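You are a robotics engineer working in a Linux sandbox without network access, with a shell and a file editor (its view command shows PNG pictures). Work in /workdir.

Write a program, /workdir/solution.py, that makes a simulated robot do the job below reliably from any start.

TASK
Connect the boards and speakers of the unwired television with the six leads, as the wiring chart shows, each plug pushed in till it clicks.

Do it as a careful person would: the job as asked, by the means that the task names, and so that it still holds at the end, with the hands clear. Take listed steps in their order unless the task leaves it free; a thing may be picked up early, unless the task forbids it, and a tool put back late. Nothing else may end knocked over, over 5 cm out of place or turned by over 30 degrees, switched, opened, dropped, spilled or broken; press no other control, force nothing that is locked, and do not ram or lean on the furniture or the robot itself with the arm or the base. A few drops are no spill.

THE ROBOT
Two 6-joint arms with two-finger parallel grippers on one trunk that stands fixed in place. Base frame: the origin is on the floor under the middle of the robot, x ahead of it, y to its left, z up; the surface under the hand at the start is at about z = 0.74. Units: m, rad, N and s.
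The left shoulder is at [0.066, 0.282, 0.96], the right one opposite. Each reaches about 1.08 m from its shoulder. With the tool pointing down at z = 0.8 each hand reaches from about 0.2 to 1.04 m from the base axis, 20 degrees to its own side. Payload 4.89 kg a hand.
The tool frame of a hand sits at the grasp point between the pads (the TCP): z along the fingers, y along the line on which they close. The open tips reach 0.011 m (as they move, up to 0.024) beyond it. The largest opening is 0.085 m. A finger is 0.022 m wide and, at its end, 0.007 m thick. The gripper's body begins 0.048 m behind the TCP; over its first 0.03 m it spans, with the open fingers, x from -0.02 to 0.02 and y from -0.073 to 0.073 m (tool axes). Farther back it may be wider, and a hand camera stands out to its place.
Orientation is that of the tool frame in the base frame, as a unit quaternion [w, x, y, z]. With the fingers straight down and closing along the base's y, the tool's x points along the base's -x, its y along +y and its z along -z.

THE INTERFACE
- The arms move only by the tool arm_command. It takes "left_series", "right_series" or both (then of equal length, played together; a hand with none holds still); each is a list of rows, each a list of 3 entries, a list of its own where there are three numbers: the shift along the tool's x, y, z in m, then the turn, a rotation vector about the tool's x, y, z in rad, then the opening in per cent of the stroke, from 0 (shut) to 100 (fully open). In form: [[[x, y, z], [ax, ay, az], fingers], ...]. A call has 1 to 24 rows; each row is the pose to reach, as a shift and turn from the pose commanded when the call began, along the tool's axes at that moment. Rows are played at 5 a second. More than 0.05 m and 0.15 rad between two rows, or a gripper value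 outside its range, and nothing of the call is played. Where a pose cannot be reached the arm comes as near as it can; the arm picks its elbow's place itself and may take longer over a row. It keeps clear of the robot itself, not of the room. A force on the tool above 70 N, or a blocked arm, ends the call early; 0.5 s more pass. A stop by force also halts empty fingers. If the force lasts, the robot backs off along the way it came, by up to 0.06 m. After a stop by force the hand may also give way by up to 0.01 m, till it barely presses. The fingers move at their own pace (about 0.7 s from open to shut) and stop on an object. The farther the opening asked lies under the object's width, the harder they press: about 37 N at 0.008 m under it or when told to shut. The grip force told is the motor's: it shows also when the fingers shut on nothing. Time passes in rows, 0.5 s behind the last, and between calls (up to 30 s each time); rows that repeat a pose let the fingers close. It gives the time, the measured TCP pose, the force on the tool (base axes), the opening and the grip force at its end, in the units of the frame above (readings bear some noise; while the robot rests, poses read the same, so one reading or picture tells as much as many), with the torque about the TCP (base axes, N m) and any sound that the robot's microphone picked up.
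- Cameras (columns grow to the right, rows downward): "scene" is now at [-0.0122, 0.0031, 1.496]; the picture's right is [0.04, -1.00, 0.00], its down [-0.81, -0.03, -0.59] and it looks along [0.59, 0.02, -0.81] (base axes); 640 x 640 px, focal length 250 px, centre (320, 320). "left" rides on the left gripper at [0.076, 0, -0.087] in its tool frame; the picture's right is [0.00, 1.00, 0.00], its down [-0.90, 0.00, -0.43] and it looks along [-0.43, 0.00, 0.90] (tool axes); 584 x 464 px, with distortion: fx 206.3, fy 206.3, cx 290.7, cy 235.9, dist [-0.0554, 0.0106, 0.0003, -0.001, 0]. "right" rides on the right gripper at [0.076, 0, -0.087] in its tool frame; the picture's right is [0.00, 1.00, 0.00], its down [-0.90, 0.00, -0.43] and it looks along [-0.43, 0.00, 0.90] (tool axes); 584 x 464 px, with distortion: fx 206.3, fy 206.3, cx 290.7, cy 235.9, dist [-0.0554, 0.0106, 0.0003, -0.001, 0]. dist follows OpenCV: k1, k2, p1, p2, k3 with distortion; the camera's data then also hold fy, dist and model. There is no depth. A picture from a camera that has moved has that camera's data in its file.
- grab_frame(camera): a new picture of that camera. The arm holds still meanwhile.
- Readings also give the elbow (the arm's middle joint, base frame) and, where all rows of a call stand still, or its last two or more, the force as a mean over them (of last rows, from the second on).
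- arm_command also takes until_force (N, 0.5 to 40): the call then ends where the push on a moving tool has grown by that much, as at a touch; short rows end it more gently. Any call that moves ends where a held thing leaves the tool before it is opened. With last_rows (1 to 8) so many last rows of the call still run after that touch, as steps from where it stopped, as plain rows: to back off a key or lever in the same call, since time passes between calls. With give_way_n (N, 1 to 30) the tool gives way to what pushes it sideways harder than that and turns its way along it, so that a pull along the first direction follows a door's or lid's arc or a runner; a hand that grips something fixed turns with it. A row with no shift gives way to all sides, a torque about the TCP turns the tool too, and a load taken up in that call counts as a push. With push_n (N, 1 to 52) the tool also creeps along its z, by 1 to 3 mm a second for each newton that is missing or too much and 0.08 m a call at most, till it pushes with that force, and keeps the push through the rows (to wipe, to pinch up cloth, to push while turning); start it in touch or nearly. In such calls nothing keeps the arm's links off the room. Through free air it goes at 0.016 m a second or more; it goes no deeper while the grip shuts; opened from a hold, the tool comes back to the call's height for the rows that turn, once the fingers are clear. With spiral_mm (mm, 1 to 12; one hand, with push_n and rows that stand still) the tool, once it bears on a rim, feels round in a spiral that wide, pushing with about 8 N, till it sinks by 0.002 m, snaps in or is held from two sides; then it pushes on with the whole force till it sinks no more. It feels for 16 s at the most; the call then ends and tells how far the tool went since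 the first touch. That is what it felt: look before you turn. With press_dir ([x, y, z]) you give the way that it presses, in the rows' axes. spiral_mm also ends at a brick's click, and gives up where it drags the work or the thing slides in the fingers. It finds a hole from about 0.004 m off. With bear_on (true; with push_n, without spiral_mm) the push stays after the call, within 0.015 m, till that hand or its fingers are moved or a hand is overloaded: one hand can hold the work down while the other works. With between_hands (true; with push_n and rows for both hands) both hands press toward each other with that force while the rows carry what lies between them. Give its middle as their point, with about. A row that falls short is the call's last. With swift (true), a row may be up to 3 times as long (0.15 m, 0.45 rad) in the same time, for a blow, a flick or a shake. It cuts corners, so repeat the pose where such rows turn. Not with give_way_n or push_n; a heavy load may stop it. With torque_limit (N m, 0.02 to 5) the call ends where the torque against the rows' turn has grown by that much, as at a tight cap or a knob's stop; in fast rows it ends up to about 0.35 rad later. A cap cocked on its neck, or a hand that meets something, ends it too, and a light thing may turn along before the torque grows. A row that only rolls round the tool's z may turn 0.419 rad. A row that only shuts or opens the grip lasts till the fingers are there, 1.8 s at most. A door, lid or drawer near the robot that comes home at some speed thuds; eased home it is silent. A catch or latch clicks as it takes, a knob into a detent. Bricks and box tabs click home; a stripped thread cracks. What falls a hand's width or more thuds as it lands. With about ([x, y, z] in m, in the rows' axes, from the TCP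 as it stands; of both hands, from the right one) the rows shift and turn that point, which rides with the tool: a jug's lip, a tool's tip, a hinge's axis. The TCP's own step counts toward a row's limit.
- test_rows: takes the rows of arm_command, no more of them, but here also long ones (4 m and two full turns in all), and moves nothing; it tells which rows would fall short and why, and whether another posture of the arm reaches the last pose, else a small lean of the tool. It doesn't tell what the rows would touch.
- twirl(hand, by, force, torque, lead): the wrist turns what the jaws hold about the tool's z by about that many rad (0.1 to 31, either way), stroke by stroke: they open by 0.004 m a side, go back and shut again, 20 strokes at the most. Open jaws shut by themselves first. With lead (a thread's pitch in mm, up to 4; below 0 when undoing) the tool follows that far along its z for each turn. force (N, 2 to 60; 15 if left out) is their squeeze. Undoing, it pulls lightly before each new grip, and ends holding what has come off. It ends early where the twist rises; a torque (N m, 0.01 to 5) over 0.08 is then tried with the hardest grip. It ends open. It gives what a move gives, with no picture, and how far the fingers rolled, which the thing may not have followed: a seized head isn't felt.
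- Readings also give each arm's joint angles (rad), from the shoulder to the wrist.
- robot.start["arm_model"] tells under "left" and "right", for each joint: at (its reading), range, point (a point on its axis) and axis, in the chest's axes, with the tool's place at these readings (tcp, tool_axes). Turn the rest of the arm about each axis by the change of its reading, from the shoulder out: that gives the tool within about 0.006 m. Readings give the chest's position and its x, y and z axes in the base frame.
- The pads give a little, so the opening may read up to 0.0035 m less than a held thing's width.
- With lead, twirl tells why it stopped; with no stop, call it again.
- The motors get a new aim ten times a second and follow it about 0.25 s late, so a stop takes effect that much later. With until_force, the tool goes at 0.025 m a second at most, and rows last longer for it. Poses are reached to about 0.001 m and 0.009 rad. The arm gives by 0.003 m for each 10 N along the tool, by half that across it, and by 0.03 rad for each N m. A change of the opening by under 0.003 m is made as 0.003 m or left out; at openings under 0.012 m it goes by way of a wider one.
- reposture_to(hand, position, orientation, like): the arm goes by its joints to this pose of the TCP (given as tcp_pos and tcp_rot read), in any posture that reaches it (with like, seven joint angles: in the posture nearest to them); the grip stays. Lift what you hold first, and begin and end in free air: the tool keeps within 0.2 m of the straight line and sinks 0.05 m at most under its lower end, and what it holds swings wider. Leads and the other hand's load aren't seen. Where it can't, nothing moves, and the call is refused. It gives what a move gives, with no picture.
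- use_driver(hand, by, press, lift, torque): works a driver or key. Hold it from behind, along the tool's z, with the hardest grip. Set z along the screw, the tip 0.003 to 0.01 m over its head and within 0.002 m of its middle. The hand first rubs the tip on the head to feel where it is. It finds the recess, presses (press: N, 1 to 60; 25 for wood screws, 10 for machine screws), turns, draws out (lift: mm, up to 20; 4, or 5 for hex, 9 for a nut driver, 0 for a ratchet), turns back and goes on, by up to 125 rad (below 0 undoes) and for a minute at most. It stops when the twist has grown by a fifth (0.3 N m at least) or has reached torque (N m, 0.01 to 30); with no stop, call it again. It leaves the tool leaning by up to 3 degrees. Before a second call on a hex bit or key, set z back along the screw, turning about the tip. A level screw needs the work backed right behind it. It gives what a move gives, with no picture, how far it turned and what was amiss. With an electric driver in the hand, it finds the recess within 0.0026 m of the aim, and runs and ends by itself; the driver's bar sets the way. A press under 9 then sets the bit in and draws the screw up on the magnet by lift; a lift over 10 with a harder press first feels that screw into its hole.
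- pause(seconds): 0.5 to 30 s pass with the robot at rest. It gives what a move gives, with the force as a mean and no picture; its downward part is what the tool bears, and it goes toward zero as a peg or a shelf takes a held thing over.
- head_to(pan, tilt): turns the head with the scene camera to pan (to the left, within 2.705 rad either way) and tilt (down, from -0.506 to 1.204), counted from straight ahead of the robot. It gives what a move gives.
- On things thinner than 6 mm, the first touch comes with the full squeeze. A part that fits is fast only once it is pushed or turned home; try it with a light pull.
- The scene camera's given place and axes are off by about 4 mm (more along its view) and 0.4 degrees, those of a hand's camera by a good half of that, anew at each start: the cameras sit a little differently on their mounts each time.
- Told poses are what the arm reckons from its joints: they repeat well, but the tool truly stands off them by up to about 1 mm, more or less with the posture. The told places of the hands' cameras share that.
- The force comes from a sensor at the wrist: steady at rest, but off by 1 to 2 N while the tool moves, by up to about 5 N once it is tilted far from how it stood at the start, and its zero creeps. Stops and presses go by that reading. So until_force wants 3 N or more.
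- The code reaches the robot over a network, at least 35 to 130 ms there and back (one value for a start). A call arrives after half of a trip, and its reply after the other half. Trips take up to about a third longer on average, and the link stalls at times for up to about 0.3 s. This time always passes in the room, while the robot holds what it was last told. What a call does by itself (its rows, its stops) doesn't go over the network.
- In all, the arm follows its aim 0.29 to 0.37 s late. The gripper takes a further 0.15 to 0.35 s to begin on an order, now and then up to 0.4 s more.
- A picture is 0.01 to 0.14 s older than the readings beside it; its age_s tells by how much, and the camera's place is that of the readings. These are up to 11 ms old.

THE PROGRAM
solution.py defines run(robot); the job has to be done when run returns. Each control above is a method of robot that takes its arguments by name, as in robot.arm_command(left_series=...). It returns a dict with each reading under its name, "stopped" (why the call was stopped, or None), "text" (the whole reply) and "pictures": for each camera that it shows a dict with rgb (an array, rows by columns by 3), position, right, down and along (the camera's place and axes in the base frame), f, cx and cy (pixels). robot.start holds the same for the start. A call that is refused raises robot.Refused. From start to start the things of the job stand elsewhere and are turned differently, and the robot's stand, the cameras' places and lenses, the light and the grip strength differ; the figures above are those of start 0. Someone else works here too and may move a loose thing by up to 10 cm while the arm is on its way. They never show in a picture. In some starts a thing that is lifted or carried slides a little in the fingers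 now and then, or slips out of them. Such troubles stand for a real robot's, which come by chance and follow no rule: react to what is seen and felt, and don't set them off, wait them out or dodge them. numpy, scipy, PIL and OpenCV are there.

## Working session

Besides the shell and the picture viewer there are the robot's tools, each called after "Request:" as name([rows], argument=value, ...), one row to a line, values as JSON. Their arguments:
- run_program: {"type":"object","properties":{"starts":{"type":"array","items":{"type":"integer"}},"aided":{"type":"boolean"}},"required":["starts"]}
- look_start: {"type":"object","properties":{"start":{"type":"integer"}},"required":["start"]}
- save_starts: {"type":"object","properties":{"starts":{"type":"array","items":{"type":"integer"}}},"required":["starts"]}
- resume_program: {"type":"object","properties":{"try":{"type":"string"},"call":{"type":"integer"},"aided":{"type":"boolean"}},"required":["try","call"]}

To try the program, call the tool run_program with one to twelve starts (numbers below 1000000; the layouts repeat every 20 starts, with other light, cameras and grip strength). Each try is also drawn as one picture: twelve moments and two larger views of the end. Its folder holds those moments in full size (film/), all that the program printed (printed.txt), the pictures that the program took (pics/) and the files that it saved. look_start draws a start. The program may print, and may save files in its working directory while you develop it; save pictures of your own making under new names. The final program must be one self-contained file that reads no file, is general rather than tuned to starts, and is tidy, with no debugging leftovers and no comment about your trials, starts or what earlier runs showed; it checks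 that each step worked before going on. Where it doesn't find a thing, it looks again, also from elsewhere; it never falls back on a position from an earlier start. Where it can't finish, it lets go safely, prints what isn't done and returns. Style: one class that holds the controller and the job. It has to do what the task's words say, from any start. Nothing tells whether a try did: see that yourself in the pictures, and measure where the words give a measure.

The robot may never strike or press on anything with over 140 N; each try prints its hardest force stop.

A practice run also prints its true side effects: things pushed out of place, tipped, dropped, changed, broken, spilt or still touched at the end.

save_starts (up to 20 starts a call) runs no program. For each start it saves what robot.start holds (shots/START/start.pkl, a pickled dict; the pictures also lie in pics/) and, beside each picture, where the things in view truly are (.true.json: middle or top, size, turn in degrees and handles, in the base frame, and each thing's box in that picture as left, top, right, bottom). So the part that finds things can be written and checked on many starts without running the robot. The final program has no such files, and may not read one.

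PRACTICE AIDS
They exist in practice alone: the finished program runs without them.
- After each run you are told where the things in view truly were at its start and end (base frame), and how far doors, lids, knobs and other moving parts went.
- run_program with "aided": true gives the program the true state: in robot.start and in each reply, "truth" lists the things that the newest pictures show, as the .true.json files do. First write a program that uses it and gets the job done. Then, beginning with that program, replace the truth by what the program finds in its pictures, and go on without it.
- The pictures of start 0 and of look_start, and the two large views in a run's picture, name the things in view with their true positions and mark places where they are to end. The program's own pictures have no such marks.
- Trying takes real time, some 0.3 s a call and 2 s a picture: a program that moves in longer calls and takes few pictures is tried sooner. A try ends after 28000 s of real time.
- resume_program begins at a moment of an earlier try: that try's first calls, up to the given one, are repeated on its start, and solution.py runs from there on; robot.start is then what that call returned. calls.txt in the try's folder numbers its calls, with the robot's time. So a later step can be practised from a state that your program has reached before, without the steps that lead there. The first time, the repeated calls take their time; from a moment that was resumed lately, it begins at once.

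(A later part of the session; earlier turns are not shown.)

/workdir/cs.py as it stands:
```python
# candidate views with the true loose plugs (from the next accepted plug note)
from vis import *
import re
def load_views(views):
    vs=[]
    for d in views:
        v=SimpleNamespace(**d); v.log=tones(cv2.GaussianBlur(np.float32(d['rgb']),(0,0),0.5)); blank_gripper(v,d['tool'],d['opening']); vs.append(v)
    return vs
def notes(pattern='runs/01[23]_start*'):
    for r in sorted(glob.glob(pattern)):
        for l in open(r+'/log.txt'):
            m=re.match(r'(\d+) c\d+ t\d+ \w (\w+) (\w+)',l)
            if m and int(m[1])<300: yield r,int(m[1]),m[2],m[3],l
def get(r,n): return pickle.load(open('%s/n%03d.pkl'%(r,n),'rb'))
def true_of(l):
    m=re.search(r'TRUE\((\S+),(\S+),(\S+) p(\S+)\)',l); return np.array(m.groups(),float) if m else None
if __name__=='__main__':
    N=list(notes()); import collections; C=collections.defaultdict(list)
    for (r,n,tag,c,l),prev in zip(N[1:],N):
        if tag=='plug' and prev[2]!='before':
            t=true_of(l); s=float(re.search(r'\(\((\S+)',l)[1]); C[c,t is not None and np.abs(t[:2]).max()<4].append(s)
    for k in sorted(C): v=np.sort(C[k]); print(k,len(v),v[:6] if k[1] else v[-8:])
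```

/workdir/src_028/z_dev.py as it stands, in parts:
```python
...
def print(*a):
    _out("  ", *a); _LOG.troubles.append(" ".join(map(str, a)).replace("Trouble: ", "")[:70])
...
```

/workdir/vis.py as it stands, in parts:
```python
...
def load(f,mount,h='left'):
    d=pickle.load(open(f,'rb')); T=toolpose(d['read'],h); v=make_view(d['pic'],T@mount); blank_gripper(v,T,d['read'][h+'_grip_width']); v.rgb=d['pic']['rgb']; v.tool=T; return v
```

View /workdir/v/a.png

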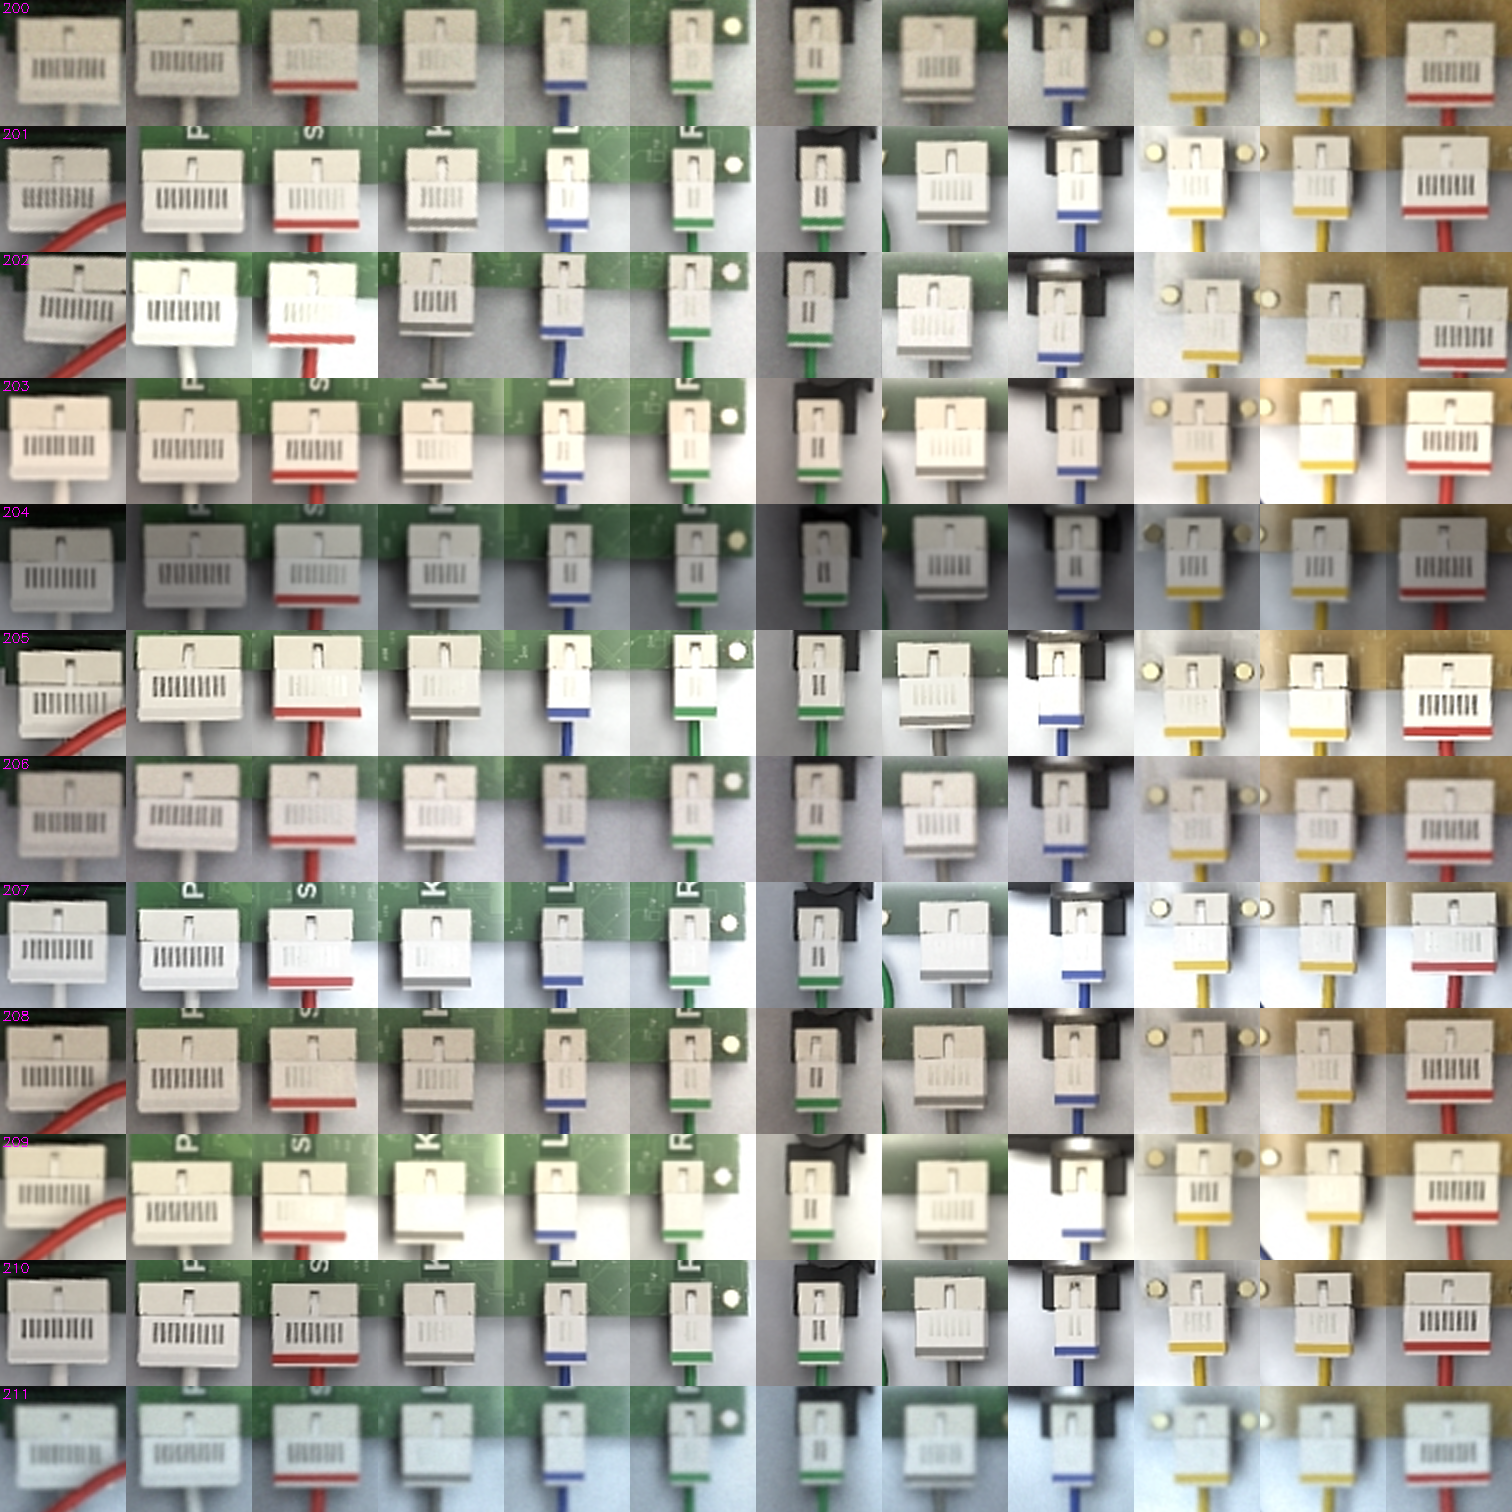

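View /workdir/v/b.png

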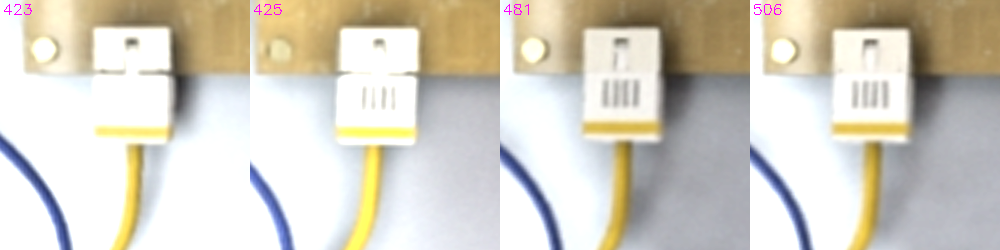

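Request:
run_program(starts=[212,213,214,215,216,217,218,219])

```text
start 212: the program ran to its end; ended at 900 s after 397 calls; force stops 0; side effects: none; picture: runs/033_start212/film.png
truly, at the start (base frame, m): white lead middle [0.664, -0.195, 0.751]; white lead plug middle [0.57, -0.202, 0.752], turned 5.0 degrees; white lead plug middle [0.758, -0.189, 0.752], turned -177.0 degrees; red lead middle [0.69, 0.42, 0.751]; red lead plug middle [0.573, 0.42, 0.752], turned 0.0 degrees; red lead plug middle [0.807, 0.42, 0.752], turned -180.0 degrees; yellow lead middle [0.69, 0.48, 0.751]; yellow lead plug middle [0.586, 0.48, 0.752], turned 5.0 degrees; yellow lead plug middle [0.794, 0.48, 0.752], turned 175.0 degrees; grey lead middle [0.669, -0.255, 0.751]; grey lead plug middle [0.562, -0.263, 0.752], turned 2.0 degrees; grey lead plug middle [0.775, -0.248, 0.752], turned -174.0 degrees; blue lead middle [0.673, -0.31, 0.75]; blue lead plug middle [0.536, -0.32, 0.752], turned -2.0 degrees; green lead middle [0.69, 0.54, 0.751]; green lead plug middle [0.606, 0.54, 0.752], turned 1.0 degrees
truly, at the end (base frame, m): white lead middle [0.79, 0.131, 0.772]; white lead plug middle [0.788, 0.056, 0.778], turned -46.0 degrees; white lead plug middle [0.808, 0.167, 0.778], turned -159.0 degrees; red lead middle [0.764, 0.146, 0.771]; red lead plug middle [0.758, 0.248, 0.778], turned 85.0 degrees; red lead plug middle [0.744, 0.056, 0.778], turned 72.0 degrees; yellow lead middle [0.665, 0.234, 0.772]; yellow lead plug middle [0.71, 0.248, 0.778], turned 176.0 degrees; grey lead middle [0.672, 0.133, 0.773]; grey lead plug middle [0.586, 0.147, 0.778], turned 88.0 degrees; grey lead plug middle [0.703, 0.056, 0.778], turned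 132.0 degrees; blue lead middle [0.671, 0.182, 0.769]; blue lead plug middle [0.666, 0.056, 0.778], turned -87.0 degrees; green lead middle [0.604, 0.099, 0.772]; green lead plug middle [0.632, 0.056, 0.778], turned -84.0 degrees; green lead plug middle [0.576, 0.056, 0.778], turned -137.0 degrees
All twelve plugs are home.

start 213: the program ran to its end; ended at 968 s after 410 calls; force stops 0; side effects: none; picture: runs/033_start213/film.png
truly, at the start (base frame, m): white lead middle [0.707, -0.251, 0.751]; white lead plug middle [0.614, -0.257, 0.752], turned 4.0 degrees; white lead plug middle [0.801, -0.246, 0.752], turned -177.0 degrees; red lead middle [0.69, 0.37, 0.751]; red lead plug middle [0.573, 0.37, 0.752], turned 0.0 degrees; red lead plug middle [0.807, 0.37, 0.752], turned -180.0 degrees; yellow lead middle [0.69, 0.43, 0.751]; yellow lead plug middle [0.586, 0.43, 0.752], turned 5.0 degrees; yellow lead plug middle [0.794, 0.43, 0.752], turned 175.0 degrees; grey lead middle [0.711, -0.311, 0.751]; grey lead plug middle [0.605, -0.318, 0.752], turned 1.0 degrees; grey lead plug middle [0.818, -0.305, 0.752], turned -175.0 degrees; blue lead middle [0.714, -0.366, 0.75]; blue lead plug middle [0.578, -0.374, 0.752], turned -3.0 degrees; blue lead plug middle [0.851, -0.358, 0.752], turned -177.0 degrees; green lead middle [0.69, 0.49, 0.751]
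truly, at the end (base frame, m): white lead middle [0.768, 0.085, 0.773]; white lead plug middle [0.788, 0.009, 0.778], turned -145.0 degrees; white lead plug middle [0.808, 0.12, 0.778], turned 89.0 degrees; red lead middle [0.773, 0.102, 0.78]; red lead plug middle [0.758, 0.201, 0.778], turned -167.0 degrees; red lead plug middle [0.744, 0.009, 0.778], turned 18.0 degrees; yellow lead middle [0.666, 0.186, 0.772]; yellow lead plug middle [0.638, 0.265, 0.778], turned 44.0 degrees; yellow lead plug middle [0.71, 0.201, 0.778], turned 140.0 degrees; grey lead middle [0.672, 0.086, 0.773]; grey lead plug middle [0.586, 0.1, 0.778], turned 148.0 degrees; grey lead plug middle [0.703, 0.009, 0.778], turned 168.0 degrees; blue lead middle [0.67, 0.135, 0.769]; blue lead plug middle [0.666, 0.009, 0.778], turned -92.0 degrees; green lead middle [0.604, 0.051, 0.773]; green lead plug middle [0.632, 0.009, 0.778], turned 79.0 degrees
All twelve plugs are home.

start 214: the program ran to its end; ended at 913 s after 395 calls; force stops 0; side effects: none; picture: runs/033_start214/film.png
truly, at the start (base frame, m): white lead middle [0.618, -0.101, 0.751]; white lead plug middle [0.524, -0.1, 0.752], turned -1.0 degrees; white lead plug middle [0.713, -0.103, 0.752], turned 178.0 degrees; red lead middle [0.64, 0.52, 0.751]; red lead plug middle [0.523, 0.52, 0.752], turned 0.0 degrees; red lead plug middle [0.757, 0.52, 0.752], turned -180.0 degrees; yellow lead middle [0.64, 0.58, 0.751]; yellow lead plug middle [0.536, 0.58, 0.752], turned 5.0 degrees; yellow lead plug middle [0.744, 0.58, 0.752], turned 175.0 degrees; grey lead middle [0.617, -0.161, 0.751]; grey lead plug middle [0.511, -0.159, 0.752], turned -3.0 degrees; grey lead plug middle [0.724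, -0.163, 0.752], turned -180.0 degrees; blue lead middle [0.616, -0.216, 0.75]; blue lead plug middle [0.48, -0.214, 0.752], turned -7.0 degrees; green lead middle [0.64, 0.64, 0.751]; green lead plug middle [0.556, 0.64, 0.752], turned 1.0 degrees
truly, at the end (base frame, m): white lead middle [0.741, 0.233, 0.772]; white lead plug middle [0.738, 0.159, 0.778], turned -41.0 degrees; white lead plug middle [0.758, 0.27, 0.778], turned -162.0 degrees; red lead middle [0.714, 0.25, 0.773]; red lead plug middle [0.708, 0.351, 0.778], turned -175.0 degrees; red lead plug middle [0.694, 0.159, 0.778], turned 83.0 degrees; yellow lead middle [0.615, 0.336, 0.772]; yellow lead plug middle [0.588, 0.416, 0.778], turned -130.0 degrees; yellow lead plug middle [0.66, 0.351, 0.778], turned 90.0 degrees; grey lead middle [0.622, 0.236, 0.773]; grey lead plug middle [0.536, 0.25, 0.778], turned 141.0 degrees; grey lead plug middle [0.653, 0.159, 0.778], turned -28.0 degrees; blue lead middle [0.62, 0.285, 0.769]; blue lead plug middle [0.616, 0.159, 0.778], turned -89.0 degrees; green lead middle [0.554, 0.202, 0.773]; green lead plug middle [0.582, 0.159, 0.778], turned 53.0 degrees
All twelve plugs are home.

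start 215: the program ran to its end; ended at 1074 s after 445 calls; force stops 0; side effects: none; picture: runs/033_start215/film.png
truly, at the start (base frame, m): white lead middle [0.724, -0.244, 0.751]; white lead plug middle [0.629, -0.247, 0.752], turned 2.0 degrees; white lead plug middle [0.818, -0.242, 0.752], turned -179.0 degrees; red lead middle [0.74, 0.37, 0.751]; red lead plug middle [0.623, 0.37, 0.752], turned 0.0 degrees; red lead plug middle [0.857, 0.37, 0.752], turned -180.0 degrees; yellow lead middle [0.74, 0.43, 0.751]; yellow lead plug middle [0.636, 0.43, 0.752], turned 5.0 degrees; yellow lead plug middle [0.844, 0.43, 0.752], turned 175.0 degrees; grey lead middle [0.725, -0.304, 0.751]; grey lead plug middle [0.619, -0.307, 0.752], turned -1.0 degrees; grey lead plug middle [0.832, -0.301, 0.752], turned -177.0 degrees; blue lead middle [0.727, -0.359, 0.75]; blue lead plug middle [0.59, -0.363, 0.752], turned -4.0 degrees; blue lead plug middle [0.863, -0.356, 0.752], turned -179.0 degrees; green lead middle [0.74, 0.49, 0.751]
truly, at the end (base frame, m): white lead middle [0.819, 0.085, 0.773]; white lead plug middle [0.838, 0.009, 0.778], turned -74.0 degrees; white lead plug middle [0.858, 0.12, 0.778], turned 19.0 degrees; red lead middle [0.823, 0.102, 0.78]; red lead plug middle [0.808, 0.201, 0.778], turned -91.0 degrees; red lead plug middle [0.794, 0.009, 0.778], turned -146.0 degrees; yellow lead middle [0.715, 0.186, 0.772]; yellow lead plug middle [0.76, 0.201, 0.778], turned 115.0 degrees; grey lead middle [0.722, 0.086, 0.773]; grey lead plug middle [0.636, 0.1, 0.778], turned 81.0 degrees; grey lead plug middle [0.753, 0.009, 0.778], turned -48.0 degrees; blue lead middle [0.72, 0.135, 0.769]; blue lead plug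 middle [0.716, 0.009, 0.778], turned -12.0 degrees; green lead middle [0.654, 0.051, 0.773]; green lead plug middle [0.682, 0.009, 0.778], turned 122.0 degrees; green lead plug middle [0.626, 0.009, 0.778], turned 89.0 degrees
All twelve plugs are home.

start 216: the program ran to its end; ended at 971 s after 414 calls; force stops 0; side effects: none; picture: runs/033_start216/film.png
truly, at the start (base frame, m): white lead middle [0.76, -0.241, 0.751]; white lead plug middle [0.666, -0.237, 0.752], turned -2.0 degrees; white lead plug middle [0.854, -0.246, 0.752], turned 176.0 degrees; red lead middle [0.74, 0.37, 0.751]; red lead plug middle [0.623, 0.37, 0.752], turned 0.0 degrees; red lead plug middle [0.857, 0.37, 0.752], turned -180.0 degrees; yellow lead middle [0.74, 0.43, 0.751]; yellow lead plug middle [0.636, 0.43, 0.752], turned 5.0 degrees; yellow lead plug middle [0.844, 0.43, 0.752], turned 175.0 degrees; grey lead middle [0.757, -0.301, 0.751]; grey lead plug middle [0.651, -0.296, 0.752], turned -5.0 degrees; grey lead plug middle [0.864, -0.307, 0.752], turned 179.0 degrees; blue lead middle [0.754, -0.356, 0.75]; blue lead plug middle [0.618, -0.349, 0.752], turned -9.0 degrees; blue lead plug middle [0.891, -0.363, 0.752], turned 176.0 degrees; green lead middle [0.74, 0.49, 0.751]
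truly, at the end (base frame, m): white lead middle [0.818, 0.085, 0.774]; white lead plug middle [0.838, 0.009, 0.778], turned 66.0 degrees; white lead plug middle [0.858, 0.12, 0.778], turned -167.0 degrees; red lead middle [0.823, 0.103, 0.78]; red lead plug middle [0.808, 0.201, 0.778], turned -62.0 degrees; red lead plug middle [0.794, 0.009, 0.778], turned -82.0 degrees; yellow lead middle [0.715, 0.186, 0.772]; yellow lead plug middle [0.76, 0.201, 0.778], turned 94.0 degrees; grey lead middle [0.722, 0.086, 0.773]; grey lead plug middle [0.636, 0.1, 0.778], turned 85.0 degrees; grey lead plug middle [0.753, 0.009, 0.778], turned -42.0 degrees; blue lead middle [0.72, 0.135, 0.769]; blue lead plug middle [0.716, 0.009, 0.778], turned -89.0 degrees; green lead middle [0.654, 0.052, 0.773]; green lead plug middle [0.682, 0.009, 0.778], turned 95.0 degrees; green lead plug middle [0.626, 0.009, 0.778], turned 90.0 degrees
All twelve plugs are home.

start 217: the program ran to its end; ended at 935 s after 412 calls; force stops 0; side effects: none; picture: runs/033_start217/film.png
truly, at the start (base frame, m): white lead middle [0.789, -0.105, 0.751]; white lead plug middle [0.695, -0.104, 0.752], turned 0.0 degrees; white lead plug middle [0.883, -0.106, 0.752], turned 178.0 degrees; red lead middle [0.79, 0.52, 0.751]; red lead plug middle [0.673, 0.52, 0.752], turned 0.0 degrees; red lead plug middle [0.906, 0.52, 0.752], turned -180.0 degrees; yellow lead middle [0.79, 0.58, 0.751]; yellow lead plug middle [0.686, 0.58, 0.752], turned 5.0 degrees; yellow lead plug middle [0.894, 0.58, 0.752], turned 175.0 degrees; grey lead middle [0.788, -0.165, 0.751]; grey lead plug middle [0.682, -0.164, 0.752], turned -3.0 degrees; grey lead plug middle [0.895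, -0.166, 0.752], turned -179.0 degrees; blue lead middle [0.788, -0.22, 0.75]; blue lead plug middle [0.651, -0.218, 0.752], turned -7.0 degrees; blue lead plug middle [0.924, -0.221, 0.752], turned 179.0 degrees; green lead middle [0.79, 0.64, 0.751]
truly, at the end (base frame, m): white lead middle [0.891, 0.233, 0.772]; white lead plug middle [0.888, 0.159, 0.778], turned -4.0 degrees; white lead plug middle [0.908, 0.27, 0.778], turned -156.0 degrees; red lead middle [0.864, 0.249, 0.773]; red lead plug middle [0.858, 0.351, 0.778], turned -109.0 degrees; red lead plug middle [0.844, 0.159, 0.778], turned 73.0 degrees; yellow lead middle [0.765, 0.336, 0.772]; yellow lead plug middle [0.81, 0.351, 0.778], turned 92.0 degrees; grey lead middle [0.772, 0.236, 0.773]; grey lead plug middle [0.686, 0.25, 0.778], turned -75.0 degrees; grey lead plug middle [0.803, 0.159, 0.778], turned -35.0 degrees; blue lead middle [0.771, 0.285, 0.769]; blue lead plug middle [0.766, 0.159, 0.778], turned -13.0 degrees; green lead middle [0.704, 0.202, 0.773]; green lead plug middle [0.732, 0.159, 0.778], turned -94.0 degrees; green lead plug middle [0.676, 0.159, 0.778], turned 72.0 degrees
All twelve plugs are home.

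start 218: the program ran to its end; ended at 965 s after 419 calls; force stops 0; side effects: none; picture: runs/033_start218/film.png
truly, at the start (base frame, m): white lead middle [0.75, -0.296, 0.751]; white lead plug middle [0.656, -0.302, 0.752], turned 4.0 degrees; white lead plug middle [0.844, -0.291, 0.752], turned -178.0 degrees; red lead middle [0.74, 0.32, 0.751]; red lead plug middle [0.623, 0.32, 0.752], turned 0.0 degrees; red lead plug middle [0.856, 0.32, 0.752], turned -180.0 degrees; yellow lead middle [0.74, 0.38, 0.751]; yellow lead plug middle [0.636, 0.38, 0.752], turned 5.0 degrees; yellow lead plug middle [0.844, 0.38, 0.752], turned 175.0 degrees; grey lead middle [0.753, -0.356, 0.751]; grey lead plug middle [0.647, -0.362, 0.752], turned 1.0 degrees; grey lead plug middle [0.86, -0.35, 0.752], turned -175.0 degrees; blue lead middle [0.757, -0.411, 0.75]; blue lead plug middle [0.62, -0.419, 0.752], turned -3.0 degrees; blue lead plug middle [0.893, -0.403, 0.752], turned -178.0 degrees; green lead middle [0.74, 0.44, 0.751]
truly, at the end (base frame, m): white lead middle [0.818, 0.035, 0.774]; white lead plug middle [0.838, -0.04, 0.778], turned -114.0 degrees; white lead plug middle [0.858, 0.07, 0.778], turned -88.0 degrees; red lead middle [0.823, 0.053, 0.78]; red lead plug middle [0.808, 0.151, 0.778], turned 54.0 degrees; red lead plug middle [0.794, -0.04, 0.778], turned -82.0 degrees; yellow lead middle [0.715, 0.137, 0.772]; yellow lead plug middle [0.76, 0.151, 0.778], turned -179.0 degrees; grey lead middle [0.722, 0.036, 0.773]; grey lead plug middle [0.636, 0.05, 0.778], turned 92.0 degrees; grey lead plug middle [0.753, -0.041, 0.778], turned -94.0 degrees; blue lead middle [0.72, 0.085, 0.769]; blue lead plug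 middle [0.716, -0.041, 0.778], turned -80.0 degrees; green lead middle [0.654, 0.002, 0.773]; green lead plug middle [0.682, -0.041, 0.778], turned 160.0 degrees; green lead plug middle [0.626, -0.041, 0.778], turned 93.0 degrees
All twelve plugs are home.

start 219: the program ran to its end; ended at 1212 s after 504 calls; force stops 0; side effects: none; picture: runs/033_start219/film.png
truly, at the start (base frame, m): white lead middle [0.84, -0.205, 0.751]; white lead plug middle [0.746, -0.202, 0.752], turned -1.0 degrees; white lead plug middle [0.934, -0.207, 0.752], turned 177.0 degrees; red lead middle [0.84, 0.42, 0.751]; red lead plug middle [0.723, 0.42, 0.752], turned 0.0 degrees; red lead plug middle [0.956, 0.42, 0.752], turned -180.0 degrees; yellow lead middle [0.84, 0.48, 0.751]; yellow lead plug middle [0.736, 0.48, 0.752], turned 5.0 degrees; yellow lead plug middle [0.944, 0.48, 0.752], turned 175.0 degrees; grey lead middle [0.838, -0.265, 0.751]; grey lead plug middle [0.732, -0.262, 0.752], turned -4.0 degrees; grey lead plug middle [0.945, -0.268, 0.752], turned 180.0 degrees; blue lead middle [0.837, -0.32, 0.75]; blue lead plug middle [0.7, -0.316, 0.752], turned -8.0 degrees; blue lead plug middle [0.973, -0.323, 0.752], turned 178.0 degrees; green lead middle [0.84, 0.541, 0.751]
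truly, at the end (base frame, m): white lead middle [0.94, 0.134, 0.772]; white lead plug middle [0.938, 0.06, 0.778], turned -16.0 degrees; white lead plug middle [0.958, 0.171, 0.778], turned -156.0 degrees; red lead middle [0.914, 0.15, 0.773]; red lead plug middle [0.908, 0.252, 0.778], turned -110.0 degrees; red lead plug middle [0.894, 0.06, 0.778], turned 83.0 degrees; yellow lead middle [0.815, 0.237, 0.772]; yellow lead plug middle [0.788, 0.316, 0.778], turned 62.0 degrees; yellow lead plug middle [0.86, 0.252, 0.778], turned -147.0 degrees; grey lead middle [0.822, 0.137, 0.773]; grey lead plug middle [0.736, 0.15, 0.778], turned 26.0 degrees; grey lead plug middle [0.853, 0.06, 0.778], turned -60.0 degrees; blue lead middle [0.821, 0.186, 0.769]; blue lead plug middle [0.816, 0.06, 0.778], turned -81.0 degrees; green lead middle [0.754, 0.102, 0.773]; green lead plug middle [0.782, 0.059, 0.778], turned 95.0 degrees
All twelve plugs are home.
```

```bash
cd /workdir && python3 seats2.py 033 212:703,56 213:703,9 214:653,159 215:753,9 216:753,9 217:803,159 218:753,-41 219:853,60; echo; python3 - <<'E'
import json,glob
for run,sts in (('032',range(200,212)),('033',range(212,220))):
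  for s in sts:
    J=[json.load(open(f)) for f in sorted(glob.glob('/workdir/runs/%s_start%d/pics/*.json'%(run,s)),key=lambda f:int(f.split('/')[-1].split('_')[0])) if 'scene' not in f]
    print(s,'pics',len(J),'inspection',sum(abs(j['position'][2]-0.9268)<0.0025 for j in J),'trouble',open('/workdir/runs/%s_start%d/printed.txt'%(run,s)).read().count('Trouble'),end=' | ')
E
echo; md5sum solution.py final_a.py; grep -nE "note\(|open\(|pickle|truth" solution.py
```

```text
212 12; 213 14; 214 12; 215 13; 216 12; 217 13; 218 14; 219 12; 
200 pics 68 inspection 8 trouble 0 | 201 pics 72 inspection 16 trouble 0 | 202 pics 75 inspection 9 trouble 0 | 203 pics 67 inspection 14 trouble 0 | 204 pics 96 inspection 37 trouble 0 | 205 pics 67 inspection 6 trouble 0 | 206 pics 66 inspection 5 trouble 0 | 207 pics 66 inspection 13 trouble 0 | 208 pics 66 inspection 6 trouble 0 | 209 pics 69 inspection 15 trouble 0 | 210 pics 67 inspection 12 trouble 0 | 211 pics 70 inspection 13 trouble 0 | 212 pics 66 inspection 6 trouble 0 | 213 pics 68 inspection 9 trouble 0 | 214 pics 66 inspection 8 trouble 0 | 215 pics 71 inspection 8 trouble 0 | 216 pics 69 inspection 12 trouble 0 | 217 pics 72 inspection 6 trouble 0 | 218 pics 70 inspection 17 trouble 0 | 219 pics 78 inspection 17 trouble 0 | 
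48e9709d3d2faa3d53d7f81316c5b2b5  solution.py
48e9709d3d2faa3d53d7f81316c5b2b5  final_a.py
```

View /workdir/v/a.png

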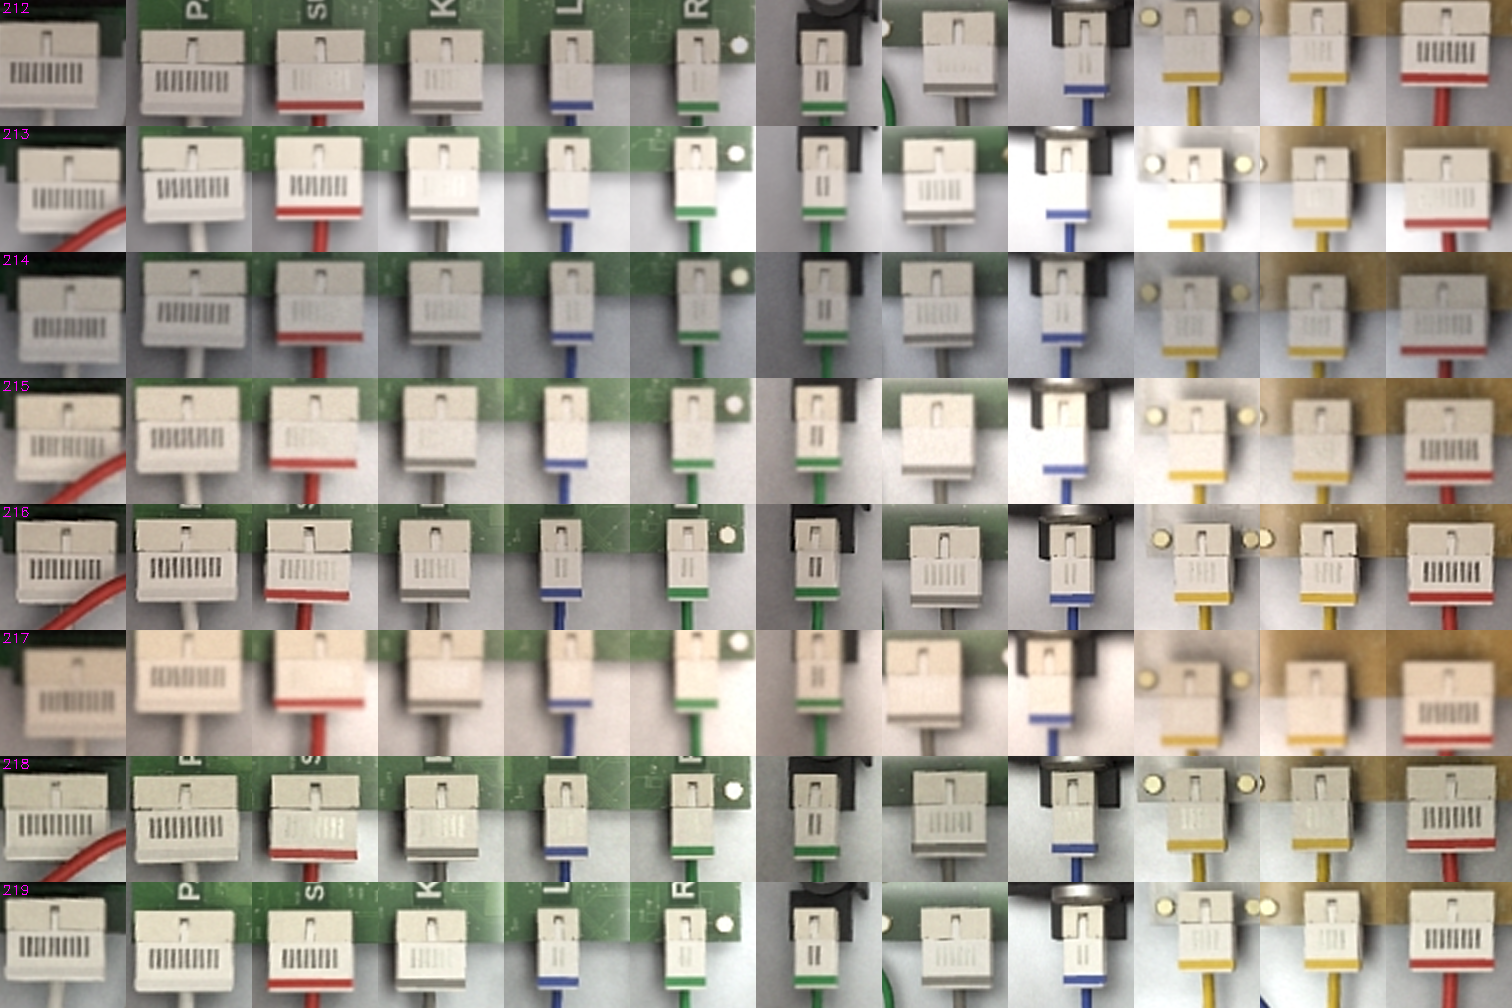

